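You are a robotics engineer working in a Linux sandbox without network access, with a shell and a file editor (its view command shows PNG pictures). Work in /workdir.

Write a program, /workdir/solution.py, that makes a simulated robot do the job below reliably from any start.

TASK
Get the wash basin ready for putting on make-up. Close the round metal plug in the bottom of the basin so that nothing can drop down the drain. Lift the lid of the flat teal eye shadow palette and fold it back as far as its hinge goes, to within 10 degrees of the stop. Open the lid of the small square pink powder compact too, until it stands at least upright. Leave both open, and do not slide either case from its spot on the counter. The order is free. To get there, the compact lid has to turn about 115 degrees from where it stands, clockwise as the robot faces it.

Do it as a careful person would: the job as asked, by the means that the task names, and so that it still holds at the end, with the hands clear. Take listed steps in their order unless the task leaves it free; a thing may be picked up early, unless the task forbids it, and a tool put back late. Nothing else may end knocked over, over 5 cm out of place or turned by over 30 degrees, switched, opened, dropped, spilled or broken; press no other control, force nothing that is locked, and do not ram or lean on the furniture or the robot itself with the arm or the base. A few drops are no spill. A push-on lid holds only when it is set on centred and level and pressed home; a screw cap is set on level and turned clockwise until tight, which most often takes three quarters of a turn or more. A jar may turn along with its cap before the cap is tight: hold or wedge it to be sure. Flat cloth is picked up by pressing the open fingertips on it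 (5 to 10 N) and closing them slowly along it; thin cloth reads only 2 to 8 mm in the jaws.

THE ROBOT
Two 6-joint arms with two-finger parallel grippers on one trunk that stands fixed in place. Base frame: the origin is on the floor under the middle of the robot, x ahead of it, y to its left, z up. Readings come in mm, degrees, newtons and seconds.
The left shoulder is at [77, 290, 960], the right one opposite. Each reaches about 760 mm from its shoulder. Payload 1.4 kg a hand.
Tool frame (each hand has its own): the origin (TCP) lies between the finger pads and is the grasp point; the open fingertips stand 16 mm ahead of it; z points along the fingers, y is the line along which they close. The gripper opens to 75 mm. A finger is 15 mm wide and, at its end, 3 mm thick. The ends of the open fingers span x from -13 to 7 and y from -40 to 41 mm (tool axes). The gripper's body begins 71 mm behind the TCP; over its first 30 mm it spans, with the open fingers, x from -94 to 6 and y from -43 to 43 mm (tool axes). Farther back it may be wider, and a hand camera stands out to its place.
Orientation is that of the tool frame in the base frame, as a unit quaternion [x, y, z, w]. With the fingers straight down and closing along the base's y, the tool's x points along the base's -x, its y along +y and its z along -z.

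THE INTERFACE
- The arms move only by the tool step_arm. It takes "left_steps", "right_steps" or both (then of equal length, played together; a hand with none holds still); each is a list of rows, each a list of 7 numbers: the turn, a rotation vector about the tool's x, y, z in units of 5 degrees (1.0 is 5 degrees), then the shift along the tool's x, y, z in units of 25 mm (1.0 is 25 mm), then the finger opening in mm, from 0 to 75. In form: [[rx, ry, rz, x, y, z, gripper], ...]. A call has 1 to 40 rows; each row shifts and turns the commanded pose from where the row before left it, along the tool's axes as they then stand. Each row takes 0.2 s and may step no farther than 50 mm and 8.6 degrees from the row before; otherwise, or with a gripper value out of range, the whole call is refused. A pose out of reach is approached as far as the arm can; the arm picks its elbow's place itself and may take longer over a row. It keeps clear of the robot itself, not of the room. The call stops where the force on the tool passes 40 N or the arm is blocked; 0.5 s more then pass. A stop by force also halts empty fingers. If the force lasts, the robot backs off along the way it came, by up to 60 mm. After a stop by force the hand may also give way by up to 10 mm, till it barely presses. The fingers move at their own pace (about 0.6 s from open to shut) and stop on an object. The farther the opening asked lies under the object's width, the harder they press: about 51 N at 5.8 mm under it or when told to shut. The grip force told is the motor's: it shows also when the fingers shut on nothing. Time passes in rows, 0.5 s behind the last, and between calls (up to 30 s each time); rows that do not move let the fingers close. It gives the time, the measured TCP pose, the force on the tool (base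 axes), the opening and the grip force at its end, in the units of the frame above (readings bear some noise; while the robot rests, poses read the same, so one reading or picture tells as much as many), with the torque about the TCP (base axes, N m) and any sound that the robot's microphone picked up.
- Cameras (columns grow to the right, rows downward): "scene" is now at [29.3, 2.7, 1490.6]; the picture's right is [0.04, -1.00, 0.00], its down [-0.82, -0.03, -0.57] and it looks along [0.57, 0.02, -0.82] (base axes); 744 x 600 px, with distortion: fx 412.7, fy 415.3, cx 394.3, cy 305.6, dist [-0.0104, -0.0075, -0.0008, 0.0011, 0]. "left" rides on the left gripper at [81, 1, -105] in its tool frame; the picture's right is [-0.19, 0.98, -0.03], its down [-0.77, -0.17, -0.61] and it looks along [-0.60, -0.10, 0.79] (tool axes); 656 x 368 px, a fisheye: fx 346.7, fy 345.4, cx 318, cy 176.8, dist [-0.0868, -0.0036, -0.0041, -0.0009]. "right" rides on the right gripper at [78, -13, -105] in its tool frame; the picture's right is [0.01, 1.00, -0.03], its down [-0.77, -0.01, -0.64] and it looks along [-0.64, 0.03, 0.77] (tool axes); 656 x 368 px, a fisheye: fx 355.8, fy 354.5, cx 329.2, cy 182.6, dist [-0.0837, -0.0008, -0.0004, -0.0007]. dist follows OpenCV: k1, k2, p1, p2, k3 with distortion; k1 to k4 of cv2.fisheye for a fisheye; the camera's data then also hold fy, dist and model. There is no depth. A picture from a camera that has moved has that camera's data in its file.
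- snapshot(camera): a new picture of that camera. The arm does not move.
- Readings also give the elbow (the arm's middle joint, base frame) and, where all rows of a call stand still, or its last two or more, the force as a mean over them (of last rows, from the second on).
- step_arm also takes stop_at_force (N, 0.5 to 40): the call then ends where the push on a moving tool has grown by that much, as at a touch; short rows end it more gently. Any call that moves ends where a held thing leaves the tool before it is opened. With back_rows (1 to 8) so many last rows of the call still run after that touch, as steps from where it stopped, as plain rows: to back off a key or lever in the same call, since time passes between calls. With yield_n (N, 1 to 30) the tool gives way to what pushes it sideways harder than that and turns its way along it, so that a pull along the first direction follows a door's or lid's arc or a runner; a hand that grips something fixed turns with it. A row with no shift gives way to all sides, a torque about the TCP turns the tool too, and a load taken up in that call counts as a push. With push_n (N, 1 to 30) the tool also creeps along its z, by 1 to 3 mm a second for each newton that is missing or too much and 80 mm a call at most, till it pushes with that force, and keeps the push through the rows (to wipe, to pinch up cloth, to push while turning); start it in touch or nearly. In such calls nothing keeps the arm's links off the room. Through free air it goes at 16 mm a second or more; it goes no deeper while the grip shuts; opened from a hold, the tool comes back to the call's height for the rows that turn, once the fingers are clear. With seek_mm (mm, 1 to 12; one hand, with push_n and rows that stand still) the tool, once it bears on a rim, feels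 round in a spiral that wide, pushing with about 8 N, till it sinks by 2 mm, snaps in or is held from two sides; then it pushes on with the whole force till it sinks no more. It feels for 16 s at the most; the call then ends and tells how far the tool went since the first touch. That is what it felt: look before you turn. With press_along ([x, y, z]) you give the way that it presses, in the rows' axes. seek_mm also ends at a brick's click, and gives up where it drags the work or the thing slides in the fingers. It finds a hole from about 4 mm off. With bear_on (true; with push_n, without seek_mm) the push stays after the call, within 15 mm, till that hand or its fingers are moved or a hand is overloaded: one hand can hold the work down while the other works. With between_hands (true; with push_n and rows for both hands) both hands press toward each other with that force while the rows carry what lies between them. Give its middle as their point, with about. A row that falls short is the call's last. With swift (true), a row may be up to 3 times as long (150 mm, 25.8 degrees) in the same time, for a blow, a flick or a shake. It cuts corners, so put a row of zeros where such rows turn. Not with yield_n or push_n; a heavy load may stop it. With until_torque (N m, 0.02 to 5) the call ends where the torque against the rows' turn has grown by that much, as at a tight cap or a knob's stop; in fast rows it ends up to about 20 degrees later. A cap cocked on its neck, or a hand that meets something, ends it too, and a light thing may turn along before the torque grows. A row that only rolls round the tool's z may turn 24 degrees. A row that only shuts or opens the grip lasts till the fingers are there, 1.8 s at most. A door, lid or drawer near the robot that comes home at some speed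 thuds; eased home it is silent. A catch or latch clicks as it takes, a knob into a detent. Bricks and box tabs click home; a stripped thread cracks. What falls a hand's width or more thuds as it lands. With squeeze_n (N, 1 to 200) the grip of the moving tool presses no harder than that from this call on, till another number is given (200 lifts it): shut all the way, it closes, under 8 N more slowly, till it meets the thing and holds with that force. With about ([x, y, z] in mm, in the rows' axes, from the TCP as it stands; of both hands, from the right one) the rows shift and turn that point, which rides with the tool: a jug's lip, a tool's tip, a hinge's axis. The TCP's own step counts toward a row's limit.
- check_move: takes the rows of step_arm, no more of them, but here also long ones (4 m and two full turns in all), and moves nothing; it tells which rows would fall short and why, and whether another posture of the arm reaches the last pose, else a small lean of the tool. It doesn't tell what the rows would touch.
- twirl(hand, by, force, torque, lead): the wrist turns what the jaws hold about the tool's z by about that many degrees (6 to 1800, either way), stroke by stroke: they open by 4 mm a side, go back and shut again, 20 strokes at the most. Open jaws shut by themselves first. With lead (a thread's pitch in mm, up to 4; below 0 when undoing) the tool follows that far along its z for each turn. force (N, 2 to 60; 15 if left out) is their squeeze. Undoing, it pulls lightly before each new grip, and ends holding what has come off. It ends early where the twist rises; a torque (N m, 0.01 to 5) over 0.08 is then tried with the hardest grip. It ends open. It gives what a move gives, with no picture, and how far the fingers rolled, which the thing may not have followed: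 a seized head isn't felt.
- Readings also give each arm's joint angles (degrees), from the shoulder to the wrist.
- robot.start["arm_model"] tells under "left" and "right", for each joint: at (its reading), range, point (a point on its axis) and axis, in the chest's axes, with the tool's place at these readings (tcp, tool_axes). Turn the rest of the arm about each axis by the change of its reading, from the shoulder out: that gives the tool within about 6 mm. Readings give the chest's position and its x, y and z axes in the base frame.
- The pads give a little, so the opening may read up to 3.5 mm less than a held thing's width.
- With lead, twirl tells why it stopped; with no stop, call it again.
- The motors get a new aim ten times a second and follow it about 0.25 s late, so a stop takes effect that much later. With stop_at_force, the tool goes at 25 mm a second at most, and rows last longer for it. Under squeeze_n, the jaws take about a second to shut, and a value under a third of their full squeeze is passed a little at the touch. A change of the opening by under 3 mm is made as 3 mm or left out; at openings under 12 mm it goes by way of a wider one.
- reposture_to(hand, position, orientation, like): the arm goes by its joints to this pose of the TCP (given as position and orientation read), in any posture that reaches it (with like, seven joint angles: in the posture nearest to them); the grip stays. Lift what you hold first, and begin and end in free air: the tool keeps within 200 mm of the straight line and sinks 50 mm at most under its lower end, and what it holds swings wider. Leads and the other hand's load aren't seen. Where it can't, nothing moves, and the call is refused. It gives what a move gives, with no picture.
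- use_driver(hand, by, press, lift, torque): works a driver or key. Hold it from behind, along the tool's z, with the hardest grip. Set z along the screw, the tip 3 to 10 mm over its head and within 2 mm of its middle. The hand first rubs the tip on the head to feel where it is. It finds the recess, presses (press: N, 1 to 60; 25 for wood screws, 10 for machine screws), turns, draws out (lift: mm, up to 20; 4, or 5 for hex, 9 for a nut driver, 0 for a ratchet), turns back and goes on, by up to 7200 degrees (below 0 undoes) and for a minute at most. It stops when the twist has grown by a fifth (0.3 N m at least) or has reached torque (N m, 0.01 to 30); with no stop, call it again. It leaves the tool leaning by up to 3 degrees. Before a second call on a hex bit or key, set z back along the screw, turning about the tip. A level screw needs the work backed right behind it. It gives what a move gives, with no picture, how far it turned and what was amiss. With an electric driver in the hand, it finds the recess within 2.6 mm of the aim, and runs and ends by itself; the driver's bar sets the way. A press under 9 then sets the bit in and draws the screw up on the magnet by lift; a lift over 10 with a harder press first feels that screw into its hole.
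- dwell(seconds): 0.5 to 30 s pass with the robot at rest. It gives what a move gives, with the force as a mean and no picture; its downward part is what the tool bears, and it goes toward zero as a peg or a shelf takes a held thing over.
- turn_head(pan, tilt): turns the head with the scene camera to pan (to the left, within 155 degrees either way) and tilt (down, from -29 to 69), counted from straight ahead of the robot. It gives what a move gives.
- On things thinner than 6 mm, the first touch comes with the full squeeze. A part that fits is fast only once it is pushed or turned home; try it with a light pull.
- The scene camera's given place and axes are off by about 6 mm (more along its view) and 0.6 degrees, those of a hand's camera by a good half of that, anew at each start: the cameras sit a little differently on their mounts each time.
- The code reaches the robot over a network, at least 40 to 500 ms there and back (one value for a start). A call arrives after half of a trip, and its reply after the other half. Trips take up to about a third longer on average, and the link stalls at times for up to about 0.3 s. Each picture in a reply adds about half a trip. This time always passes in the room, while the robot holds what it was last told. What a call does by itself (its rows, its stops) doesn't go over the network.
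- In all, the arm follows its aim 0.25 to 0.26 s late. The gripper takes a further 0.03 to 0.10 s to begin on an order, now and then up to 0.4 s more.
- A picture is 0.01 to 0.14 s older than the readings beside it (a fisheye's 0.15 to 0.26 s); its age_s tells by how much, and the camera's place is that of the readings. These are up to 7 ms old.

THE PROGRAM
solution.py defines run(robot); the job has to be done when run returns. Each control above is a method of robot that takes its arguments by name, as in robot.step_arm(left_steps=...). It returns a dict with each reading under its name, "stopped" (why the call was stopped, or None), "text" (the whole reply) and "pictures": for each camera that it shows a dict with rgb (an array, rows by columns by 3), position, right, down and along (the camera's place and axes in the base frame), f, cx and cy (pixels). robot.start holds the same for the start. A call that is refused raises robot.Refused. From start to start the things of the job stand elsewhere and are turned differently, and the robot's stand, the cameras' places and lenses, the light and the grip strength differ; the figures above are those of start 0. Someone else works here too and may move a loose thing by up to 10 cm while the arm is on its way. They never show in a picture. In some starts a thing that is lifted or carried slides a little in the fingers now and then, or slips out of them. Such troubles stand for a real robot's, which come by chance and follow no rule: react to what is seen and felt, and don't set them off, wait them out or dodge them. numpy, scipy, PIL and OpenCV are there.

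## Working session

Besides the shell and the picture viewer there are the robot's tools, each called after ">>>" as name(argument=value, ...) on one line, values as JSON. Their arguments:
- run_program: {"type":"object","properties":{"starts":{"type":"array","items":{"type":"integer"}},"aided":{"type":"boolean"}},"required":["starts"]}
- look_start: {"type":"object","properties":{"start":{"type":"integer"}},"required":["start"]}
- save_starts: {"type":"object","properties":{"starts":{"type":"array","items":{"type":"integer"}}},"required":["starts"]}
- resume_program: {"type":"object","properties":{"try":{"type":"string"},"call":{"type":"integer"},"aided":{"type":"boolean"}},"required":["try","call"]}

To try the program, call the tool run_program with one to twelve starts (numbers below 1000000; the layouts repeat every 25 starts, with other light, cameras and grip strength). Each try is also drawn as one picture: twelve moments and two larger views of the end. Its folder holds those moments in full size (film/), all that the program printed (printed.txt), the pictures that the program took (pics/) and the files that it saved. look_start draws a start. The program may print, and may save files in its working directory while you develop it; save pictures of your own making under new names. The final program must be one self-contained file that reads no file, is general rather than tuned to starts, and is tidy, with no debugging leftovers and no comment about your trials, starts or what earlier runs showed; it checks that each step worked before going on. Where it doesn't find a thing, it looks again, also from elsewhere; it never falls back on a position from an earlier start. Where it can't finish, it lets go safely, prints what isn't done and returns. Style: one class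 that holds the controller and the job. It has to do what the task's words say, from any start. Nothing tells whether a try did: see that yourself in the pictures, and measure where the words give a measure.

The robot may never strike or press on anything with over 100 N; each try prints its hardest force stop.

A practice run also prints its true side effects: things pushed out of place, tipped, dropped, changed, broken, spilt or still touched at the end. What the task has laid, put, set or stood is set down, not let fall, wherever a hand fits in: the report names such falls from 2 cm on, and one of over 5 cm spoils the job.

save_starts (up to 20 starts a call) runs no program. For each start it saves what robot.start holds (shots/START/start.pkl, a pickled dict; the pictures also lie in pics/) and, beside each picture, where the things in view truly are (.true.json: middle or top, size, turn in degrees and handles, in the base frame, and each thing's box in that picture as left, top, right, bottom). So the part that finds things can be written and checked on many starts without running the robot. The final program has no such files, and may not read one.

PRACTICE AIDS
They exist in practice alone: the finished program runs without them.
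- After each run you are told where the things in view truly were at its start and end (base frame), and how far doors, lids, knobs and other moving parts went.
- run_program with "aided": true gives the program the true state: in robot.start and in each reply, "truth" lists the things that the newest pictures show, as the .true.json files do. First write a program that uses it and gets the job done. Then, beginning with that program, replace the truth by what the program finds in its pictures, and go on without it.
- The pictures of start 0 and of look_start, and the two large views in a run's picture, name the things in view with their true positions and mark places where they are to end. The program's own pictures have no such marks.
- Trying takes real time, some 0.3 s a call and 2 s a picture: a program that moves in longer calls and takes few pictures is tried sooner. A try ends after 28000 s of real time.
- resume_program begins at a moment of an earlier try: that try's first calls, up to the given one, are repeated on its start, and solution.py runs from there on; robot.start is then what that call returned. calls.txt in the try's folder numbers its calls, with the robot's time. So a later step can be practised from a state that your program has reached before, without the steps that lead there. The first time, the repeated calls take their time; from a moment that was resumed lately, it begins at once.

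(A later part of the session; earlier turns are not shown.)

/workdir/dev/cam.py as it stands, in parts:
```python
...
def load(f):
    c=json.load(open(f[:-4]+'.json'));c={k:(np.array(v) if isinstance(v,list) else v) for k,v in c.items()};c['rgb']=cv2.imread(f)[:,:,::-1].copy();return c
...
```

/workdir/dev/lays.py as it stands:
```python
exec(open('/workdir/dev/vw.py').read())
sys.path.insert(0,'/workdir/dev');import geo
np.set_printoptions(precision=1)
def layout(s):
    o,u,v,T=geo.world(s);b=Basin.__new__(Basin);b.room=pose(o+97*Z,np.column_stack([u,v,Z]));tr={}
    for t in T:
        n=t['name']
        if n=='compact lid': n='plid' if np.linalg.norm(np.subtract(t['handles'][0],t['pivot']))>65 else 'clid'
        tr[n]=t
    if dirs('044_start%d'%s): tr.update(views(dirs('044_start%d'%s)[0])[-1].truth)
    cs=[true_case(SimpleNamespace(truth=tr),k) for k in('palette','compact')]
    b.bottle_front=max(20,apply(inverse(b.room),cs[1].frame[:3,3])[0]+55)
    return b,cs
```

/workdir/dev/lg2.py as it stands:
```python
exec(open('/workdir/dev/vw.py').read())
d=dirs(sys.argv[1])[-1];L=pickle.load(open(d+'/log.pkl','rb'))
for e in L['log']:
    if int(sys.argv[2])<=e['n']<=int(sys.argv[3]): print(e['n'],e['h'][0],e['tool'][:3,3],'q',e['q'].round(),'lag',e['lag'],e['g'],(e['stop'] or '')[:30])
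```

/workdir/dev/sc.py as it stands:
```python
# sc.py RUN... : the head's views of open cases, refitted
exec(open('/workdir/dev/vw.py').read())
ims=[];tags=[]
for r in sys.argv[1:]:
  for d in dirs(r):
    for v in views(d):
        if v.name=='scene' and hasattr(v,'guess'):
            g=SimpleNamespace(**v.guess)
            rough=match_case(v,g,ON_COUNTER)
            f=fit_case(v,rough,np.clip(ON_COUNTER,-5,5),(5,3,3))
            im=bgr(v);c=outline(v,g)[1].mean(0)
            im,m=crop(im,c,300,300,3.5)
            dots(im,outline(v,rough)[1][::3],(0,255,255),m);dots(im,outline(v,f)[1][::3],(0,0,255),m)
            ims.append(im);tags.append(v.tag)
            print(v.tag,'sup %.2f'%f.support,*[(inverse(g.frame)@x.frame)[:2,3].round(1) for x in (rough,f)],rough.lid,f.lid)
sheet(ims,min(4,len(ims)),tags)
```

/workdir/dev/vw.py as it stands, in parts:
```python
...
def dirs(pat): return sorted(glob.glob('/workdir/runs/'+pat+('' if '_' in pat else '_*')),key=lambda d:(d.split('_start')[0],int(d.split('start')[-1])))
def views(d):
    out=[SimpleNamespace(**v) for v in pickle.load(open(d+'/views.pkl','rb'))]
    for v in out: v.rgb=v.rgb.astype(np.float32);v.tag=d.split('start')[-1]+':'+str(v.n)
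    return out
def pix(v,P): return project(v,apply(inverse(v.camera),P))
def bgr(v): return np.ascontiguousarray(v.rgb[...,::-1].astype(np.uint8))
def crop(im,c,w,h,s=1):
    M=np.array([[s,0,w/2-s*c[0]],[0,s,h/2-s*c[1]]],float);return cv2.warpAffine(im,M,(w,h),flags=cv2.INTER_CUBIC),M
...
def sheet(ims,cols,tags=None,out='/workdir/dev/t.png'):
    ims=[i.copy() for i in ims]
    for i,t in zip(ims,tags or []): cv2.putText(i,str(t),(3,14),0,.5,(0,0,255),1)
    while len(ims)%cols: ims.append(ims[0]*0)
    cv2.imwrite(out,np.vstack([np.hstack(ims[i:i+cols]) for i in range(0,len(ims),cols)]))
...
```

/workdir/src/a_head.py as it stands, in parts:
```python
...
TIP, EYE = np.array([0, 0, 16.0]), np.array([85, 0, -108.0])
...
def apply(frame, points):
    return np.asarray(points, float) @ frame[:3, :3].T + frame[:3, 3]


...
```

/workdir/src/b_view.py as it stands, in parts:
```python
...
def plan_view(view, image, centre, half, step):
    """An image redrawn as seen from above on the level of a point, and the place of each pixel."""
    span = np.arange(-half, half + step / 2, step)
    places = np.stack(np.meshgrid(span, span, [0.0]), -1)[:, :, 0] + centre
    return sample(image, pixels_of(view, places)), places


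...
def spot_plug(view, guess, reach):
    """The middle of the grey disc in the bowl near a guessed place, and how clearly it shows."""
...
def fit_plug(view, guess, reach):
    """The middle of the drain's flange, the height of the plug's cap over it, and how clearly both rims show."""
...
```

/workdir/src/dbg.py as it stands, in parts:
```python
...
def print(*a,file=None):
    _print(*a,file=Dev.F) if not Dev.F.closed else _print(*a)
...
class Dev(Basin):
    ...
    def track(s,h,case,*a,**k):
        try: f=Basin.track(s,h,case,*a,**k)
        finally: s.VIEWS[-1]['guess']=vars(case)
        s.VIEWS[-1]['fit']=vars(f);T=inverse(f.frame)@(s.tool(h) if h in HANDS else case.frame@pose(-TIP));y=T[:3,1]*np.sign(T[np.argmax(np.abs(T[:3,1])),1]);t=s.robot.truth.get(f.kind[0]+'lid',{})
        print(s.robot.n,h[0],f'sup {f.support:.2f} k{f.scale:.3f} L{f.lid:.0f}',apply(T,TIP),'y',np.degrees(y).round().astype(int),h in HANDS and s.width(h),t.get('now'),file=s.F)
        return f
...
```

```bash
cd /workdir && cat > dev/w1.py <<'P'
exec(open('/workdir/dev/vw.py').read())
import re
for r in sys.argv[1:]:
  for d in dirs(r):
    V=pickle.load(open(d+'/views.pkl','rb'));t=V[-1]['truth']
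    o=d[-12:]
    for n,k in(('powder compact','compact'),('eye shadow palette','palette')):
        W=[];K=[]
        for v in V:
            f=v.get('fit')
            if f and f['kind']==k and v['name']!='scene':
                w=v['widths'][v['name']]
                if 45<w<74 and (not W or abs(W[-1]-w)>.15): W.append(w)
                if not K or K[-1]!=round(f['scale'],3): K.append(round(float(f['scale']),3))
        o+='\n   %s %s %s'%(t.get(n,{}).get('size'),sorted(set(W)),K[:2])
    print(o)
P
python dev/w1.py 067 069 070
```

```text
s/067_start1
   [61.0, 56.0, 11.0] [54.7, 54.9, 59.8, 61.2] [1.002, 1.013]
   [135.0, 72.0, 11.0] [71.7, 71.9, 72.1] [0.997, 1.037]
s/067_start8
   [61.0, 56.0, 11.0] [55.3, 55.6, 58.1, 58.4] [1.048, 1.003]
   [122.0, 66.0, 10.0] [65.1, 65.5] [0.944, 0.941]
s/067_start9
   [63.0, 58.0, 12.0] [56.9, 57.1, 60.0, 62.4] [1.062, 1.055]
   [130.0, 70.0, 11.0] [69.1, 69.4, 69.6, 71.8, 72.0] [0.965, 1.0]
s/069_start0
   [64.0, 59.0, 12.0] [58.1, 63.5, 64.2] [1.069, 1.07]
   [129.0, 69.0, 11.0] [69.2, 69.9] [0.954, 1.004]
s/069_start2
   [61.0, 56.0, 11.0] [55.5, 60.5, 61.2] [1.037, 1.02]
   [124.0, 67.0, 10.0] [65.5, 65.8, 66.0] [0.911, 0.951]
s/069_start4
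   [57.0, 52.0, 10.0] [51.4, 56.5, 57.3] [0.977, 0.955]
   [139.0, 75.0, 12.0] [] [1.069, 1.07]
s/069_start6
   [65.0, 59.0, 12.0] [58.6, 61.1, 61.5] [1.09, 1.053]
   [129.0, 70.0, 11.0] [69.1, 69.3, 69.7] [0.965, 1.004]
s/069_start7
   [60.0, 55.0, 11.0] [54.3, 56.7, 59.1] [0.982, 0.997]
   [122.0, 66.0, 10.0] [64.5, 64.8, 65.1, 65.6] [0.884, 0.936]
/069_start10
   [59.0, 54.0, 11.0] [45.2, 56.2, 56.6, 57.4, 57.8, 58.1, 58.5, 59.7, 61.2] [0.977, 0.995]
   [127.0, 68.0, 11.0] [67.6, 68.0, 68.4] [0.945, 0.977]
s/070_start0
   [64.0, 59.0, 12.0] [58.1, 60.8, 63.5] [1.068, 1.07]
   [129.0, 69.0, 11.0] [68.8, 69.2] [0.985, 0.994]
/070_start10
   [59.0, 54.0, 11.0] [54.0, 58.5, 58.9] [0.978, 0.995]
   [127.0, 68.0, 11.0] [67.6, 68.0, 68.4, 68.8] [0.976, 0.977]
/070_start12
   [57.0, 52.0, 10.0] [51.7, 54.0, 54.5] [0.955, 0.941]
   [132.0, 71.0, 11.0] [70.4] [1.02, 1.016]
/070_start13
   [59.0, 54.0, 11.0] [53.1, 55.9, 56.3] [0.982, 0.969]
   [133.0, 72.0, 11.0] [70.8, 71.3, 73.1] [1.033, 1.027]
/070_start14
   [59.0, 54.0, 11.0] [53.6, 56.2, 58.7] [1.008, 0.992]
   [121.0, 65.0, 10.0] [64.5, 64.7] [0.949, 0.934]
/070_start15
   [62.0, 57.0, 11.0] [56.5, 56.7, 58.9, 61.6] [1.044, 1.038]
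   [126.0, 68.0, 11.0] [67.0, 67.3] [0.976, 0.971]
```

```bash
cd /workdir && awk '/DOWN palette 62/,0' runs/070_start0/track.txt | cut -c1-100 | head -44;  awk '/DOWN compact 103/,/MARK palette/' runs/070_start10/track.txt | cut -c1-100; python dev/sc.py 070
```

```text
DOWN palette 62 lid 63 true 65.1 off [  8. -10.   0.] yaw 0.8
355 s sup 0.72 k0.985 L63 [-2.  12.9  0. ] y [ 1 57  0] False 65.1
TAKE palette left [  0.  -15.   57.7] [ 94.  -15.5 -30.5] score 14
357 l sup 0.70 k0.985 L64 [-134.6  -15.6   54.7] y [  1  48 -31] 74.9 65.1
360 l sup 0.85 k0.985 L65 [-127.4  -22.    45. ] y [  2  51 -25] 39.9 65.1
362 l sup 0.90 k0.985 L65 [-92.4 -20.5  49.7] y [  1  52 -24] 39.9 65.1
364 l sup 0.64 k0.985 L65 [-56.7 -26.4  44.5] y [ -1  52 -24] 39.9 65.1
367 l sup 0.70 k0.985 L65 [-32.  -26.9  53.3] y [  3  52 -24] 39.9 65.1
371 l sup 0.63 k0.985 L66 [ -1.6 -12.4  51.1] y [  2  52 -24] 39.9 65.1
374 l sup 0.58 k0.985 L65 [  0.3 -15.8  61. ] y [  0  52 -25] 5.3 64.3
MARK down376 376 717.7
378 l sup 0.65 k0.985 L88 [ -1.9 -38.6  60.7] y [ 2 57 -2] 5.3 87.4
387 l sup 0.44 k0.985 L53 [-71.1  -9.3  67.6] y [  1  55 -16] 40.3 43.8
DOWN palette 65.00141039853241 lid 53 true 43.8 off [-7.  9.  0.] yaw -0.5
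389 s sup 0.88 k0.985 L43 [  1.4 -12.6   0. ] y [ 0 57  0] False 43.8
TAKE palette left [ 0.  -8.  52.1] [ 64.3 -46.5 -60.9] score 21
391 l sup 0.72 k0.985 L45 [-129.2   20.1  104.8] y [  0  42 -39] 74.9 43.8
393 l sup 0.73 k0.985 L45 [-115.    23.7   71.4] y [ -1  41 -40] 39.9 43.8
395 l sup 0.66 k0.985 L44 [-86.   16.4  66. ] y [  0 -40  41] 39.9 43.8
397 l sup 0.63 k0.985 L44 [-55.3  10.3  56.9] y [  0 -40  41] 39.9 43.8
401 l sup 0.59 k0.985 L44 [-24.4   3.4  52.9] y [ -1 -39  42] 39.9 43.8
405 l sup 0.59 k0.985 L43 [-1.4 -4.7 47. ] y [  0 -39  42] 39.9 43.8
408 l sup 0.63 k0.985 L45 [-0.5 -4.  46.8] y [  1 -40  41] 5.3 44.5
MARK down410 410 781.5
412 l sup 0.29 k0.985 L63 [ -0.5 -14.9  57. ] y [  0  51 -26] 5.3 104.4
420 l sup 0.52 k0.985 L52 [-48.1  37.  100. ] y [  1  47 -33] 40.3 48.9
DOWN palette 54.613756289220596 lid 52 true 48.9 off [ 12. -11.   0.] yaw 0.8
422 s sup 0.88 k0.985 L48 [-4.6 15.1 -0. ] y [ 2 57  0] False 48.9
TAKE palette left [ 0.  -6.8 52.1] [ 76.6 -40.  -50.3] score 20
424 l sup 0.81 k0.985 L50 [-127.4    1.7   67.1] y [  3  42 -39] 74.9 48.9
427 l sup 0.85 k0.985 L50 [-118.    -9.    53.4] y [ -1  44 -37] 39.9 48.9
429 l sup 0.86 k0.985 L50 [-88.5  -4.4  57. ] y [ -1  44 -37] 39.9 48.9
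431 l sup 0.72 k0.985 L49 [-55.9  -4.9  52.5] y [ -1  44 -37] 39.9 48.9
435 l sup 0.60 k0.985 L49 [-26.7  -4.5  53.8] y [  1  43 -38] 39.9 48.9
438 l sup 0.61 k0.985 L49 [ -1.7 -12.7  46. ] y [  1  43 -37] 39.9 48.9
441 l sup 0.63 k0.985 L49 [ -0.2 -11.5  42.8] y [ -1  43 -38] 5.3 48.2
MARK down443 443 842.7
445 l sup 0.41 k0.985 L73 [  1.3 -29.   48.9] y [  1  55 -16] 5.3 96.4
454 l sup 0.50 k0.985 L54 [-37.1  24.1  91.9] y [ -1  46 -34] 40.3 52.4
DOWN palette 53.50830459098477 lid 54 true 52.4 off [ 4. -3.  0.] yaw -3.1
456 s sup 0.87 k0.985 L52 [-3.9  3.4 -0. ] y [-3 57  0] False 52.4
458 l sup 0.65 k0.985 L54 [-132.5   40.2   76.6] y [  0 -25  51] 74.9 52.4
460 l sup 0.59 k0.985 L54 [-97.8  26.4  46.5] y [  0 -27  50] 0.0 52.4
463 l sup 0.59 k0.985 L53 [-55.3  23.1  52.6] y [  0 -27  50] 0.0 52.4
DOWN compact 103 lid 111 true 107.2 off [  5. -10.   0.] yaw 0.4
151 s sup 0.91 k0.978 L106 [ 4.4 10.8  0. ] y [ 0 57  0] False 107.2
TAKE compact right [  0.  -43.3  43.6] [ 17.4  35.9 -91.7] score -30
153 r sup 0.57 k0.978 L117 [-34.5 -86.  108.2] y [-5 53 21] 74.9 107.2
155 r sup 0.64 k0.978 L117 [-65.1 -76.  106.5] y [ 0 52 24] 39.9 107.2
157 r sup 0.55 k0.978 L117 [-48.4 -70.7  85.5] y [ 2 51 25] 39.9 107.2
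159 r sup 0.49 k0.978 L116 [-28.2 -60.8  71.9] y [ 0 51 26] 39.9 107.2
161 r sup 0.48 k0.978 L116 [-17.7 -54.   57.4] y [ 0 51 25] 39.9 107.2
164 r sup 0.47 k0.978 L115 [ -1.  -41.9  39. ] y [ 1 51 26] 39.9 107.2
167 r sup 0.59 k0.978 L117 [  4.5 -42.2  27.9] y [ 0 52 25] 4.9 114.3
MARK down169 169 289.3
171 r sup 0.60 k0.978 L116 [  4.  -40.5  27.5] y [ 0 52 24] 4.9 115.0
180 r sup 0.58 k0.978 L114 [-35.7 -63.3  76.5] y [-1 53 22] 39.9 111.1
DOWN compact 113.3502351507863 lid 114 true 111.1 off [-11.  11.   0.] yaw 0.4
182 s sup 0.98 k0.978 L109 [ -0.6 -14.7  -0. ] y [ 1 57  0] False 111.1
TAKE compact right [  0.  -46.6  46.3] [ 90.6  17.4 -38.5] score 13
184 r sup 0.90 k0.978 L112 [-101.7  -40.3   42.5] y [ 4 54 17] 74.9 111.1
186 r sup 0.86 k0.978 L111 [-91.3 -38.   34.4] y [ 4 53 21] 39.9 111.1
189 r sup 0.85 k0.978 L110 [-55.8 -42.8  43.6] y [ 3 54 20] 39.9 111.1
191 r sup 0.81 k0.978 L109 [-50.9 -41.6  37.8] y [ 3 54 19] 39.9 111.1
193 r sup 0.61 k0.978 L108 [-23.2 -43.5  46.2] y [-2 54 18] 39.9 111.1
195 r sup 0.46 k0.978 L109 [  5.9 -39.   48.9] y [-3 54 19] 39.9 111.1
198 r sup 0.51 k0.978 L112 [ 14.8 -46.   45.8] y [ 1 53 21] 4.9 110.7
MARK down200 200 340.0
202 r sup 0.55 k0.978 L115 [ 17.4 -47.7  44.9] y [ 1 52 24] 4.9 115.0
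210 r sup 0.92 k0.978 L117 [-56.4 -64.2  63.3] y [ 6 50 27] 39.9 114.9
DOWN compact 116.37387659169153 lid 117 true 114.9 off [-6. 12.  0.] yaw 12.7
212 s sup 1.00 k0.978 L113 [ -1.1 -11.9   0. ] y [12 56  0] False 114.9
MARK palette 214 363.5
0:207 sup 0.72 [-2.  -4.6] [ 0.3 -3. ] 97.76877115601745 100.58540483137818
0:355 sup 0.72 [  5.2 -11.8] [  2.3 -12.8] 64.9199188494013 63.188411921920256
0:389 sup 0.88 [ 1.7 13.9] [-1.4 12.6] 47.44764328760686 43.46269292289825
0:422 sup 0.88 [  7.5 -11.8] [  5. -15.] 52.73150181348849 48.0544284118174
0:456 sup 0.87 [6.9 0.9] [ 3.7 -3.6] 57.35703164870438 51.539983897804554
0:482 sup 0.74 [  8.9 -10.8] [ 6.3 -9.2] 109.50522921896467 115.16319796059177
10:151 sup 0.91 [ -4.3 -12.8] [ -4.3 -10.8] 99.63746617340743 105.72047548770499
10:182 sup 0.98 [ 0.4 13. ] [ 0.4 14.7] 102.3581374254189 108.98255133496187
10:212 sup 1.00 [-1. 10.] [-1.5 11.9] 105.2575867333643 112.57609097928523
10:445 sup 0.63 [ 9.8 -3.7] [ 7.4 -2.1] 110.28355290756068 115.14225895567249
12:329 sup 0.91 [ 0.7 -3.7] [ 1.7 -2.1] 70.13642394847707 74.42453677366832
12:352 sup 0.57 [ 1.6 -3.2] [ 3.3 -1.3] 102.33094296149802 101.3218273149359
12:492 sup 0.55 [ 3.  -6.9] [ 4.8 -7.7] 113.67829977234481 114.57894537782911
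13:257 sup 0.95 [ -0.8 -10.1] [-2.3 -7.2] 80.38961216522193 87.07119495826943
13:283 sup 0.96 [ -3.8 -13.9] [ -5.3 -11.3] 83.56355270886203 90.32386745431226
13:316 sup 0.93 [0.2 4.5] [-1.3  7.4] 88.24363342236546 94.97636744465314
13:498 sup 0.53 [4.1 0.5] [3.  1.4] 117.0 117.0
14:236 sup 0.74 [-2.9 -4. ] [-5.3 -1.7] 106.38144476374151 113.73877849991999
14:371 sup 0.30 [2.4 5.7] [0.6 1.3] 117.0 117.0
15:147 sup 0.73 [-0.9 -6.4] [ 1.4 -4.4] 100.35833698221417 104.0109884413708
15:347 sup 0.46 [13.  13.5] [12.1  2. ] 117.0 117.0
15:378 sup 0.47 [ 4.2 16.3] [3.3 3.2] 117.0 117.0
```

View /workdir/dev/t.png

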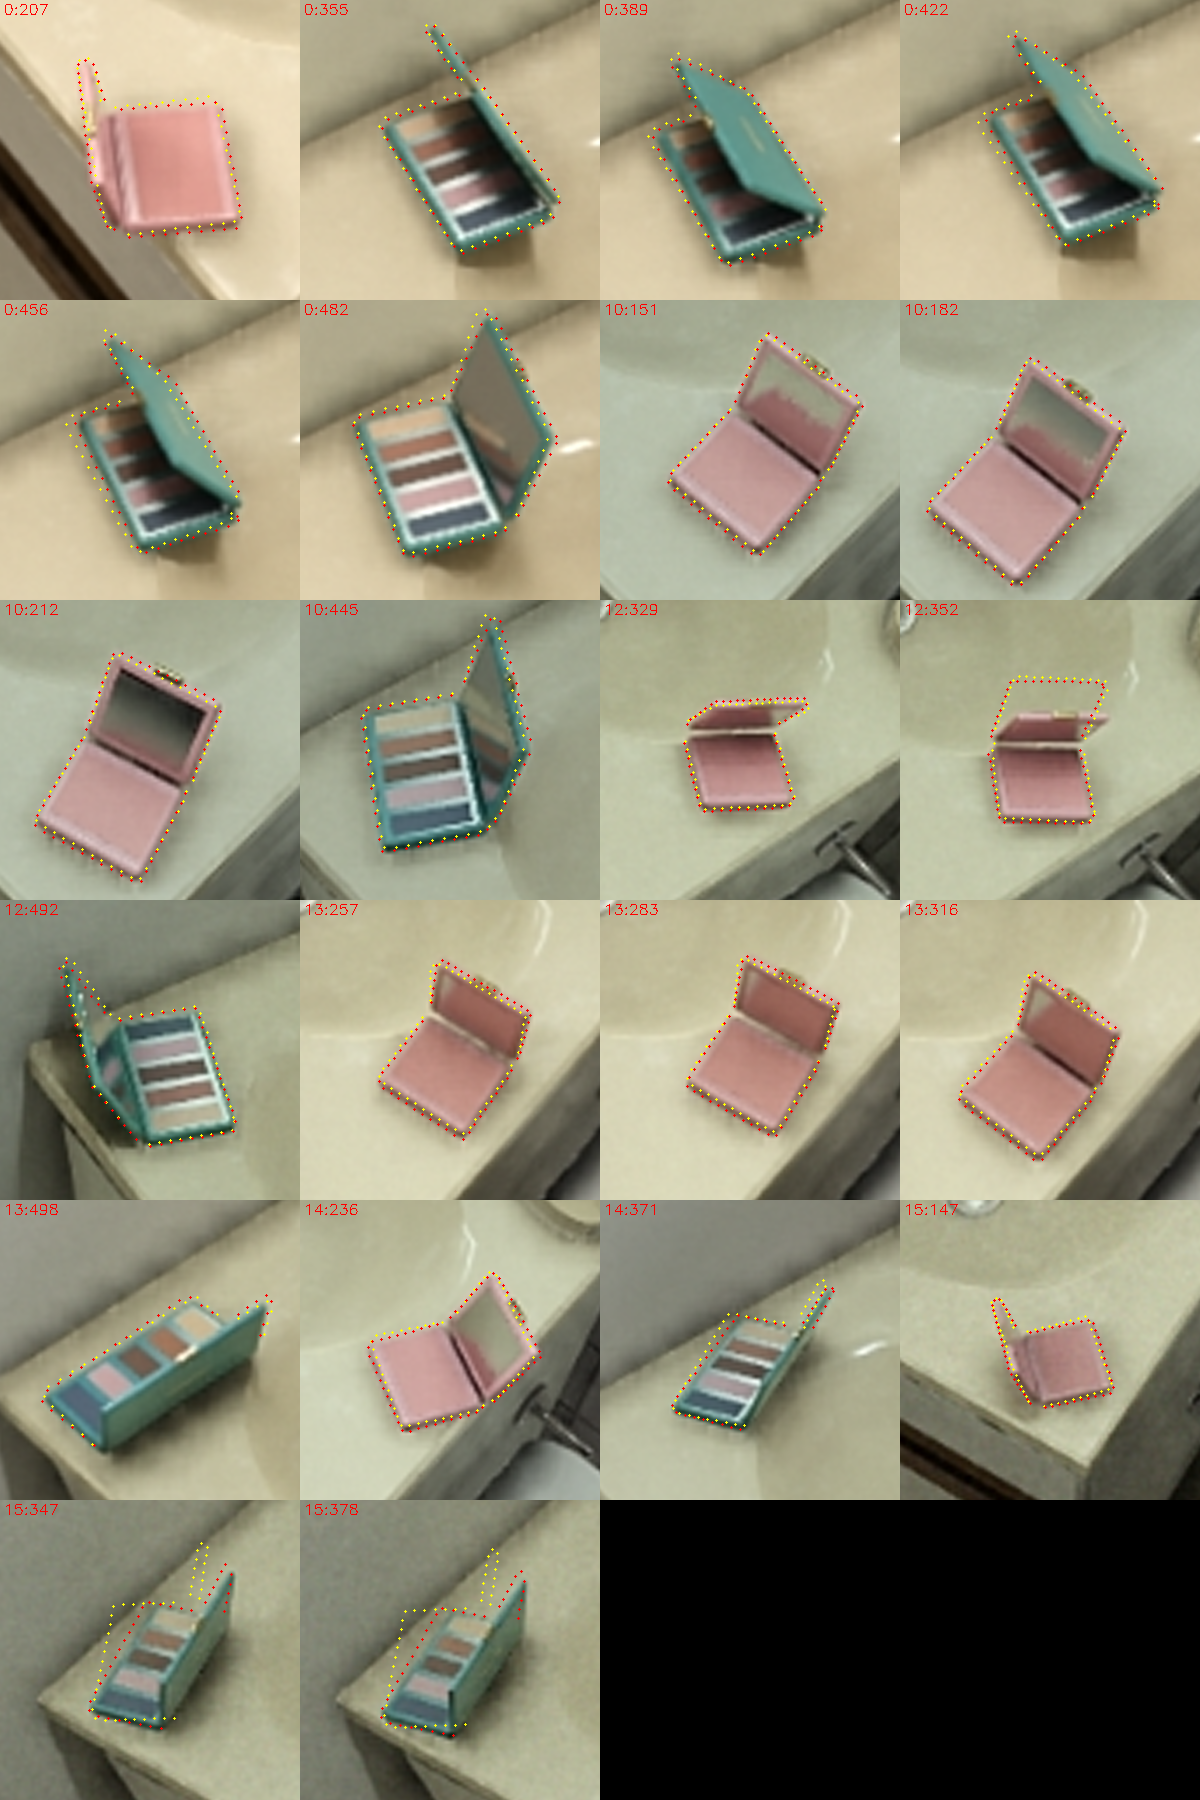

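```bash
cd /workdir && python dev/lg2.py 070_start13 17 76 | cut -c1-120; python dev/lg2.py 070_start14 17 45 | cut -c1-120; cat > dev/pl.py <<'P'
exec(open('/workdir/dev/vw.py').read())
ims=[];tags=[]
for r in sys.argv[1:]:
  for d in dirs(r):
    V=[v for v in views(d) if v.fisheye and not hasattr(v,'guess') and v.n>17][:5]
    for v in V:
        t=v.truth['basin stopper'];c=np.array(t['centre'],float)-[0,0,t['now']+2]
        c=spot_plug(v,c,60)[0];f=fit_plug(v,c,30)
        print(v.tag,t['now'],'h',f.height,'%.2f'%f.clearness,f.centre-t['centre']+[0,0,t['now']])
        ims.append(crop(bgr(v),pix(v,c),300,260,1.6)[0]);tags.append(v.tag)
sheet(ims,5,tags)
P
python dev/pl.py 070_start13 070_start14
```

```text
18 l [ 352.7  179.9 1354.1] q [ 12. -32.  97.  11.  70.   0.] lag [ 0.2  0.  -0.3 -0.6  0.3 -0.2] 75.0 
19 r [ 352.  -179.4 1355.4] q [ 12. -32.  97.  11.  70.   0.] lag [-0.3  0.1 -0.1 -0.9 -0.5 -0.1] 75.0 
20 r [524.7 -62.  819.1] q [ 35.  46.  83.  20. 109. -30.] lag [ 0.1  0.9 -0.9  0.2  0.4 -0.2] 75.0 
22 r [ 521.6 -103.   783.3] q [ 32.  46.  94.   9. 108. -33.] lag [-0.3  0.   0.  -0.2 -0.4 -0.3] 75.0 
23 r [ 521.5 -101.7  782.6] q [ 32.  46.  94.   9. 108. -33.] lag [-0.3  0.1  0.2 -0.1 -0.2 -0.2] 75.0 
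25 r [532.8 -96.6 748. ] q [ 32.  53.  90.   6. 108. -33.] lag [-0.1  0.1 -0.3 -0.1 -0.2 -0.2] 75.0 
26 r [532.8 -95.8 747.5] q [ 31.  53.  90.   6. 107. -33.] lag [-0.1  0.1 -0.4  0.1 -0.1 -0. ] 75.0 
27 r [532.8 -95.8 747.5] q [ 31.  53.  90.   6. 107. -33.] lag [-0.1  0.1 -0.4  0.1 -0.1 -0. ] 75.0 
29 r [533.1 -95.3 748. ] q [ 31.  53.  90.   6. 107. -33.] lag [-0.   0.1 -0.2 -0.2  0.1 -0.1] 0.0 
30 r [ 533.  -108.4  717. ] q [ 32.  69.  64.  34. 115. -32.] lag [  0.4   2.1  -2.4 -16.7  -6.7  -0.4] 0.0 
31 r [ 531.1 -108.5  714.2] q [ 33.  70.  62.  36. 115. -32.] lag [  0.2   2.6  -2.7 -21.6  -9.4  -0.7] 0.0 
32 r [569.8 -65.2 696.3] q [ 33.  73.  60.  21. 109. -33.] lag [ 0.1 -0.3 -1.6 -6.6 -2.8 -0.2] 0.0 
33 r [569.7 -65.3 696.8] q [ 33.  73.  60.  22. 109. -33.] lag [ 0.2 -0.4 -1.2 -7.9 -2.2 -0.2] 0.0 
34 r [570.  -65.9 696. ] q [ 33.  73.  61.  20. 110. -33.] lag [ 0.   0.3 -0.8 -8.1 -3.5 -0.2] 0.0 
35 r [570.7 -67.5 695.2] q [ 33.  73.  61.  20. 111. -33.] lag [-0.1  2.  -1.3 -8.7 -3.9 -0. ] 0.0 
36 r [570.3 -67.7 695.2] q [ 33.  74.  58.  22. 112. -33.] lag [ -0.8   3.6  -0.4 -11.1  -6.3   0.1] 0.0 
37 r [567.2 -69.5 721.1] q [ 33.  70.  60.  25. 112. -33.] lag [-0.  -0.8 -0.4  0.6 -0.   0.2] 0.0 
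38 r [562.9 -67.9 741.3] q [ 32.  60.  79.   8. 107. -33.] lag [-0.4  0.3  0.7  1.9  0.4  0.4] 0.0 
39 r [565.  -68.  744.6] q [ 32.  59.  80.   5. 108. -33.] lag [-0.4  1.1  1.1  4.6  0.6  1.3] 0.0 
40 r [564.2 -67.1 744. ] q [ 32.  59.  80.   6. 108. -34.] lag [-0.5  1.1  1.1  4.6  0.8  1.5] 75.0 
42 r [564.2 -67.1 744. ] q [ 32.  59.  80.   6. 108. -34.] lag [-0.5  1.1  1.1  4.6  0.8  1.5] 0.0 
43 r [582.3 -62.6 703.1] q [ 33.  77.  49.  29. 111. -31.] lag [-0.6  2.5 -0.1 -3.7 -1.8 -0. ] 0.0 
44 r [606.9 -47.8 695.8] q [ 32.  80.  48.  20. 109. -33.] lag [-0.1  0.9  0.6 -1.4 -2.1  0.1] 0.0 
45 r [606.5 -47.4 695.9] q [ 32.  80.  48.  21. 108. -33.] lag [-0.   0.9 -0.8  1.5 -2.7  0.2] 0.0 
46 r [605.  -45.6 696.1] q [ 32.  80.  46.  22. 108. -33.] lag [ 0.1  1.2  0.5  0.2 -2.3  0.8] 0.0 
47 r [605.3 -45.3 695.2] q [ 32.  80.  46.  22. 109. -33.] lag [-0.1  2.7  0.7 -0.9 -3.7  0.8] 0.0 
48 r [606.2 -47.5 694.8] q [ 33.  81.  46.  22. 111. -33.] lag [-0.3  4.   0.3 -2.4 -4.8  0.8] 0.0 
49 r [606.8 -47.2 693.9] q [ 33.  82.  45.  21. 113. -33.] lag [-1.   4.6  0.4 -4.3 -6.6  0.9] 0.0 
50 r [604.1 -49.6 719.9] q [ 33.  77.  49.  23. 113. -33.] lag [ 0.1 -0.2 -1.6  1.5  0.3 -0. ] 0.0 
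51 r [569.1 -67.6 715.3] q [ 32.  67.  70.  13. 108. -33.] lag [-0.3  0.  -0.2  0.2 -0.4 -0. ] 0.0 
52 r [568.8 -66.9 714.9] q [ 32.  67.  70.  13. 108. -33.] lag [-0.3  0.1 -0.2  0.2 -0.1 -0. ] 75.0 
54 r [568.8 -66.8 714.9] q [ 32.  67.  70.  13. 108. -33.] lag [-0.4  0.1 -0.2  0.2 -0.1 -0.1] 0.0 
55 r [589.2 -52.4 713.8] q [ 32.  72.  58.  20. 107. -32.] lag [-0.2  0.1 -0.5  0.4 -0.2  0. ] 0.0 
56 r [588.1 -51.6 713.4] q [ 32.  72.  58.  20. 107. -32.] lag [-0.2  0.1 -0.6  0.4 -0.4  0. ] 0.0 
57 r [590.6 -48.8 704.5] q [ 32.  74.  57.  18. 107. -32.] lag [-0.   0.2 -0.  -0.1  0.3 -0.1] 0.0 
58 r [591.6 -49.7 701.8] q [ 32.  74.  57.  17. 108. -32.] lag [-0.   1.1 -0.5  0.4 -0.3 -0.1] 0.0 
59 r [595.9 -47.8 700.7] q [ 33.  76.  56.  17. 109. -32.] lag [-0.2  2.3 -0.   0.6 -1.8  0.2] 0.0 
60 r [606.6 -41.8 692.9] q [ 32.  77.  55.  12. 108. -33.] lag [-0.   2.4  0.5  4.7 -2.2  0.7] 0.0 
61 r [607.  -42.2 691.6] q [ 32.  78.  54.  12. 108. -33.] lag [-0.   3.2  1.   6.  -2.9  1.3] 0.0 
62 r [607.1 -42.7 691.5] q [ 32.  78.  53.  13. 109. -33.] lag [-0.1  4.2  1.3  4.9 -3.7  1.5] 0.0 
63 r [601.4 -45.5 713.8] q [ 32.  74.  56.  16. 109. -32.] lag [ 0.  -1.  -0.6  0.2  0.2 -0.3] 0.0 
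64 r [564.4 -67.4 738.2] q [ 32.  61.  77.   9. 108. -33.] lag [ 0.   0.4 -0.2  2.1  0.2  0.2] 0.0 
65 r [561.3 -66.7 736.9] q [ 33.  61.  77.  10. 107. -33.] lag [-0.1  1.  -0.1  3.3  0.6  0.5] 0.0 
66 r [561.4 -66.6 736.8] q [ 33.  61.  77.  10. 107. -33.] lag [-0.1  1.  -0.1  3.3  0.6  0.5] 75.0 
68 r [561.4 -66.8 736.8] q [ 33.  61.  77.  10. 107. -33.] lag [-0.1  1.  -0.1  3.3  0.6  0.5] 0.0 
69 r [570.9 -57.3 701.4] q [ 33.  76.  52.  28. 110. -31.] lag [-0.6  1.7 -0.4 -4.8 -1.3  0.2] 0.0 
70 r [571.4 -56.7 701.1] q [ 33.  76.  52.  28. 110. -32.] lag [ -1.5   2.4  -0.5 -10.1  -3.3  -0.7] 0.0 
71 r [571.5 -57.1 701.5] q [ 33.  76.  52.  29. 110. -32.] lag [ -2.    2.3   0.1 -11.   -3.5  -0.7] 0.0 
72 r [571.6 -57.5 700.6] q [ 33.  76.  52.  29. 109. -32.] lag [ -2.2   4.2  -0.3 -11.9  -3.4  -0.5] 0.0 
73 r [571.4 -57.5 700.8] q [ 33.  77.  50.  30. 110. -32.] lag [ -2.3   4.8  -0.  -13.7  -3.7  -0.5] 0.0 
74 r [571.3 -57.5 700.8] q [ 34.  77.  49.  31. 111. -32.] lag [ -2.5   5.6   0.3 -14.8  -4.5  -0.5] 0.0 
75 r [566.2 -67.2 705. ] q [ 34.  77.  49.  34. 113. -33.] lag [ 0.  0. -0.  0. -0.  0.] 0.0 stopped in row 14 (right ha
76 l [ 352.5  180.  1353.8] q [ 12. -32.  97.  11.  70.   0.] lag [ 0.2  0.1 -0.3 -0.8  0.3 -0.2] 75.0 
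18 l [ 353.1  179.7 1357. ] q [ 12. -32.  97.  10.  70.  -0.] lag [-0.1 -0.1  0.  -0.3 -0.1  0.1] 75.0 
19 r [ 353.1 -179.7 1355.7] q [ 12. -32.  97.  11.  70.  -0.] lag [-0.1 -0.1 -0.  -0.6 -0.3  0. ] 75.0 
20 l [578.9  71.4 827. ] q [ 25.  48.  78.  25.  80. -87.] lag [ 0.1  0.4 -0.3  0.4  0.3 -0.3] 75.0 
22 l [606.1  16.8 813. ] q [ 30.  68.  41.  45.  85. -82.] lag [ 2.2  2.9  0.3 -7.3 -0.8  0.7] 74.1 
23 l [604.4  13.4 810.8] q [ 30.  68.  41.  45.  85. -81.] lag [  3.6   4.7   1.7 -10.7  -1.8   0.6] 73.6 
25 l [601.2   8.  804.7] q [ 31.  67.  46.  41.  84. -80.] lag [  4.1   7.7   3.1 -12.8  -1.6   0.3] 73.2 
26 l [600.    7.1 803. ] q [ 31.  66.  48.  39.  84. -80.] lag [  4.    8.4   2.5 -11.2  -1.2  -0.1] 73.2 
27 l [600.    7.1 803. ] q [ 31.  66.  48.  39.  84. -80.] lag [  4.    8.4   2.5 -11.2  -1.2  -0.1] 73.2 
29 l [607.    0.1 792.1] q [ 31.  68.  48.  35.  84. -79.] lag [-0.  -0.   0.  -0.1  0.1  0. ] 41.5 stopped in row 1 (le
30 l [616.1 -30.5 769.3] q [ 33.  76.  38.  34.  84. -80.] lag [ 0.4  0.5  1.   0.5  0.1 -0.3] 0.0 
31 l [604.3 -26.9 751.3] q [ 33.  76.  39.  35.  84. -80.] lag [ 0.4  0.4  1.3  0.2  0.  -0.3] 0.0 
32 l [605.9 -28.  753.3] q [ 33.  77.  39.  35.  84. -80.] lag [ 0.4  0.3  1.3  0.2  0.1 -0.2] 0.0 
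33 l [609.  -30.6 748.9] q [ 33.  77.  40.  32.  84. -80.] lag [ 0.4  1.1  0.6  1.   0.  -0.3] 0.0 
34 l [611.1 -30.8 746.2] q [ 33.  78.  38.  33.  84. -80.] lag [ 0.4  1.5  1.9  0.1 -0.1 -0. ] 0.0 
35 l [609.6 -32.  735.1] q [ 34.  79.  40.  31.  84. -80.] lag [ 0.2  2.4  1.7  0.9 -0.5 -0. ] 0.0 
36 l [611.3 -30.8 734.5] q [ 34.  80.  37.  32.  85. -80.] lag [ 0.3  2.7  2.9 -0.4 -0.6 -0.2] 0.0 
37 l [616.2 -30.7 772.8] q [ 33.  76.  37.  36.  85. -80.] lag [ 0.2 -0.1  0.4  0.7 -0.  -0.1] 0.0 
38 l [602.    7.1 773.3] q [ 30.  66.  55.  30.  83. -82.] lag [ 0.1  0.9 -0.1  0.8 -0.2 -0.5] 0.0 
39 l [603.5   6.8 775.1] q [ 30.  66.  55.  30.  83. -82.] lag [ 0.1  0.9  0.2  0.5  0.1 -0.5] 0.0 
40 l [603.2   7.  774. ] q [ 30.  66.  55.  30.  83. -83.] lag [ 0.1  0.9 -0.1  0.7  0.1 -0.4] 74.9 
42 l [603.9   6.5 774.6] q [ 30.  66.  55.  29.  83. -83.] lag [ 0.1  1.  -0.1  0.9 -0.  -0.4] 0.0 
43 l [606.6 -14.5 768.1] q [ 32.  71.  46.  33.  83. -81.] lag [ 0.3  1.1 -0.2  1.   0.2 -0.2] 0.0 
44 l [607.3 -13.8 768.2] q [ 32.  71.  46.  32.  84. -81.] lag [ 0.3  1.2  0.1  1.   0.3 -0.2] 0.0 
45 l [606.3 -13.2 766.3] q [ 32.  71.  47.  32.  84. -81.] lag [ 0.3  1.2  0.1  0.9  0.5 -0.2] 0.0 
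13:21 14.0 h 12 1.27 [ -4.3 -19.6 -10.3]
13:24 14.0 h 9 1.13 [  7.5  -8.1 -24.3]
13:28 14.0 h 16 0.98 [ -0.4 -15.7 -19.6]
13:41 2.9 h 9 1.00 [ -2.  -15.1 -17.9]
13:53 0.0 h 3 0.99 [ -3.6 -16.  -10.5]
14:21 14.0 h 12 1.19 [  9.7 -62.4 -25.6]
14:24 14.0 h 16 1.01 [ 11.1 -16.6  19.6]
14:28 14.0 h 12 1.14 [  5.1 -21.   18.4]
14:41 -0.0 h 6 0.96 [  4.2 -12.4  15.1]
14:56 0.0 h 6 1.24 [  3.  -11.1  16.3]
```

View /workdir/dev/t.png

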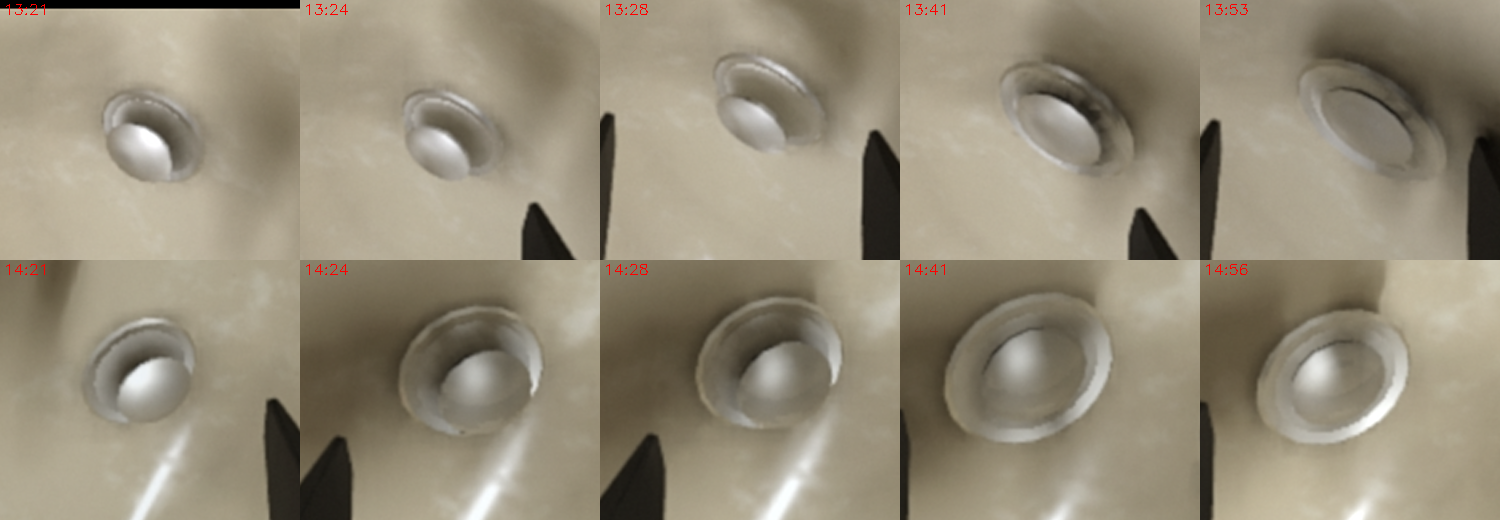

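```bash
cd /workdir && for d in runs/06[6-9]* runs/070*; do echo -n "$(basename $d) "; grep 'MARK plug\|MARK compact' $d/track.txt | head -2 | awk '{printf "%s ",$3}'; echo -n " | "; done; echo; head -3 runs/070_start13/calls.txt; cat dev/p1.py; grep -n -i 'stiff\|kp' dev/*.py | head
```

```text
066_start1 27  | 066_start9 31  | 067_start1 27  | 067_start8 30  | 067_start9 30  | 068_start0 33  | 068_start10 27  | 068_start2 32 45  | 068_start4 34  | 068_start6 30  | 068_start7  | 069_start0 17 45  | 069_start10 17 45  | 069_start2 17 46  | 069_start4 17 45  | 069_start6 17 43  | 069_start7 17 47  | 070_start0 17 76  | 070_start10 17 44  | 070_start12 17 44  | 070_start13 17 133  | 070_start14 17 131  | 070_start15 17 46  | 
1 2.5 s step_arm
2 2.7 s snapshot
3 3.0 s snapshot
exec(open('/workdir/dev/lays.py').read())
import time
for s in range(25):
    b,cs=layout(s);b.held={};p=b.room[:3,3]-PLUG_DEPTH*Z;t=time.time()
    try: h,R=b.pointing(p)
    except RuntimeError: print(s,'none',p);continue
    sight=R@unit(TIP-EYE);Q=[joints_for(h,pose(p-R@TIP+x,R)) for x in (ORIGIN,25*Z-45*sight,80*Z-70*sight)]
    print(s,h[0],p,'lean %.0f sight %.0f'%tuple(np.degrees(np.arccos([-R[2,2],-sight[2]]))),Q[0].round(),'gap %.0f'%min(b.clearance(h,q) for q in Q),'fing %.0f'%min((b.room_gap(c)-r).min() for c,r in [b.tip_spheres(h,q) for q in Q]),'%.1fs'%(time.time()-t))
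dev/lib2.py:35:    KP=np.array([80,80,80,10,10,10.])
dev/lib2.py:39:        return fk(h,q+np.degrees(tau/s.KP))[:2]
dev/lib2.py:58:    tau=np.radians(ik(h,*b.cmd[h])-q)*W.KP;w=1/np.array([.4,1,.5,.06,.06,.06])
dev/lib2.py:121:        q=b.q(h);J=fk(h,q)[2];tau=np.radians(ik(h,*b.cmd[h])-q)*b.KP
dev/sol_067.py:20:JOINT_STIFFNESS = np.array([80, 80, 80, 10, 10, 10.0])  # N m per radian
dev/sol_067.py:636:        torque = np.radians(self.lag(hand)) * JOINT_STIFFNESS
dev/sol_067.py:741:        return chain(hand, q + np.degrees(effort / JOINT_STIFFNESS))[0]
```

```bash
cd /workdir && sed -n 630,642p dev/sol_067.py; sed -n 734,742p dev/sol_067.py; python dev/p1.py
```

```text
        """How far each joint stays behind its aim."""
        return joints_for(hand, self.aim[hand]) - self.joints(hand)

    def force(self, hand, point=TIP):
        """The force that the hand exerts at a tool point, from the give of its joints."""
        weight = 1 / np.array([0.4, 1, 0.5, 0.06, 0.06, 0.06])
        torque = np.radians(self.lag(hand)) * JOINT_STIFFNESS
        lever = jacobian(hand, self.joints(hand), point)[:3].T / 1000
        return np.linalg.lstsq(lever * weight[:, None], torque * weight, rcond=None)[0]

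    def check_holds(self):
        lost = [self.held.pop(hand) for hand, held in list(self.held.items()) if self.width(hand) < 0.6 * held.width]
        if lost:
                return

    @staticmethod
    def loaded(hand, tool, force, point=TIP, torque=ORIGIN):
        """The aim at which the hand, staying in this pose, exerts a force at a tool point."""
        q = joints_for(hand, tool)
        effort = jacobian(hand, q, point).T @ np.r_[force / 1000, torque]
        return chain(hand, q + np.degrees(effort / JOINT_STIFFNESS))[0]

0 r [ 588. -122.  684.] lean 30 sight 58 [ 26.  72.  59.  25. 109. -13.] gap 30 fing 36 2.9s
1 l [518. 348. 686.] lean 25 sight 34 [-18.  55.  99.   9.  72.  65.] gap 26 fing 34 2.5s
2 l [694. 194. 695.] lean 30 sight 40 [ 4. 80. 44. 26. 85. 90.] gap 22 fing 44 2.6s
3 r [691. -33. 679.] lean 40 sight 55 [ 23.  88.  36.  18. 105.  98.] gap 6 fing 53 2.0s
4 l [586.  -1. 694.] lean 25 sight 48 [27. 74. 54. 28. 95. 81.] gap 31 fing 33 2.5s
5 l [613. -42. 685.] lean 30 sight 48 [30. 83. 39. 28. 97. 93.] gap 21 fing 34 3.5s
6 l [532. 342. 687.] lean 25 sight 34 [-17.  57.  95.  10.  72.  66.] gap 26 fing 34 2.4s
7 l [560. -61. 677.] lean 30 sight 55 [ 35.  76.  55.  21. 100.  77.] gap 26 fing 35 3.7s
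8 l [593.  -1. 690.] lean 25 sight 42 [25. 76. 52. 27. 88. 85.] gap 28 fing 36 2.7s
9 r [623. -96. 685.] lean 35 sight 62 [ 26.  75.  57.  16. 105. -28.] gap 18 fing 29 3.3s
10 r [619. -71. 692.] lean 35 sight 59 [ 29.  76.  53.  20. 106. -35.] gap 19 fing 29 3.4s
11 l [495. 409. 690.] lean 25 sight 34 [-27.  55.  97.  13.  69.  56.] gap 28 fing 33 2.2s
12 l [627.  -5. 686.] lean 30 sight 48 [ 30.  80.  45.  25.  83. -93.] gap 21 fing 46 3.2s
13 l [592. -40. 688.] lean 30 sight 52 [31. 77. 50. 24. 98. 84.] gap 23 fing 35 4.1s
14 l [608. -11. 696.] lean 30 sight 52 [ 32.  76.  51.  24.  83. -82.] gap 23 fing 44 3.7s
15 r [ 636. -109.  686.] lean 35 sight 59 [ 25.  76.  55.  17. 104. -39.] gap 19 fing 28 3.1s
16 r [576. -60. 694.] lean 30 sight 58 [ 31.  71.  60.  23. 105. -22.] gap 30 fing 30 3.2s
17 l [489. 391. 689.] lean 25 sight 34 [-25.  54. 102.  10.  70.  58.] gap 28 fing 33 2.4s
18 l [552. -23. 694.] lean 25 sight 42 [27. 72. 59. 25. 82. 73.] gap 28 fing 37 2.6s
19 l [610. -15. 680.] lean 30 sight 52 [ 32.  79.  47.  24.  83. -81.] gap 23 fing 44 3.5s
20 r [558. -75. 679.] lean 30 sight 58 [ 32.  72.  60.  26. 111.  -7.] gap 30 fing 38 3.3s
21 l [555. 357. 683.] lean 20 sight 29 [-17.  62.  83.  21.  76.  75.] gap 29 fing 26 2.1s
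22 l [503. 380. 684.] lean 20 sight 33 [-20.  52. 104.   7.  79.  76.] gap 29 fing 28 1.8s
23 l [700.  42. 693.] lean 40 sight 51 [19. 87. 36. 17. 93. 93.] gap 6 fing 54 1.9s
24 l [623. -31. 690.] lean 30 sight 48 [28. 84. 37. 30. 97. 92.] gap 21 fing 37 3.2s
```

```bash
cd /workdir && cat > dev/pl2.py <<'P'
exec(open('/workdir/dev/vw.py').read())
ims=[];tags=[]
for r in sys.argv[1:]:
  for d in dirs(r):
    end=int([l.split()[2] for l in open(d+'/track.txt') if l.startswith('MARK compact')][0])
    V=[v for v in views(d) if v.fisheye and 17<v.n<end][:5]
    L=[apply(e['tool'],TIP) for e in pickle.load(open(d+'/log.pkl','rb'))['log'] if 17<e['n']<min(end,60)]
    low=min(L,key=lambda p:p[2]);o=''
    for v in V:
        t=v.truth['basin stopper'];c=np.array(t['centre'],float);c[2]=low[2]
        c=spot_plug(v,c,60)[0];f=fit_plug(v,c,30)
        o+=' | %4.1f h%2d %.2f dz%4.0f'%(t['now'],f.height,f.clearness,f.centre[2]-low[2])
        if v in V[2:4]:
            im=plan_view(v,v.rgb,c,45,.4)[0][...,::-1].astype(np.uint8);ims.append(im);tags.append(v.tag)
    print(d[-8:],t.get('size'),'level %4.0f'%(low[2]-t['centre'][2]+t['now']),o)
sheet(ims,6,tags)
P
python dev/pl2.py 069 070
```

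```text
Traceback (most recent call last):
  File "/workdir/dev/pl2.py", line 13, in <module>
    if v in V[2:4]:
       ^^^^^^^^^^^
ValueError: The truth value of an array with more than one element is ambiguous. Use a.any() or a.all()
```

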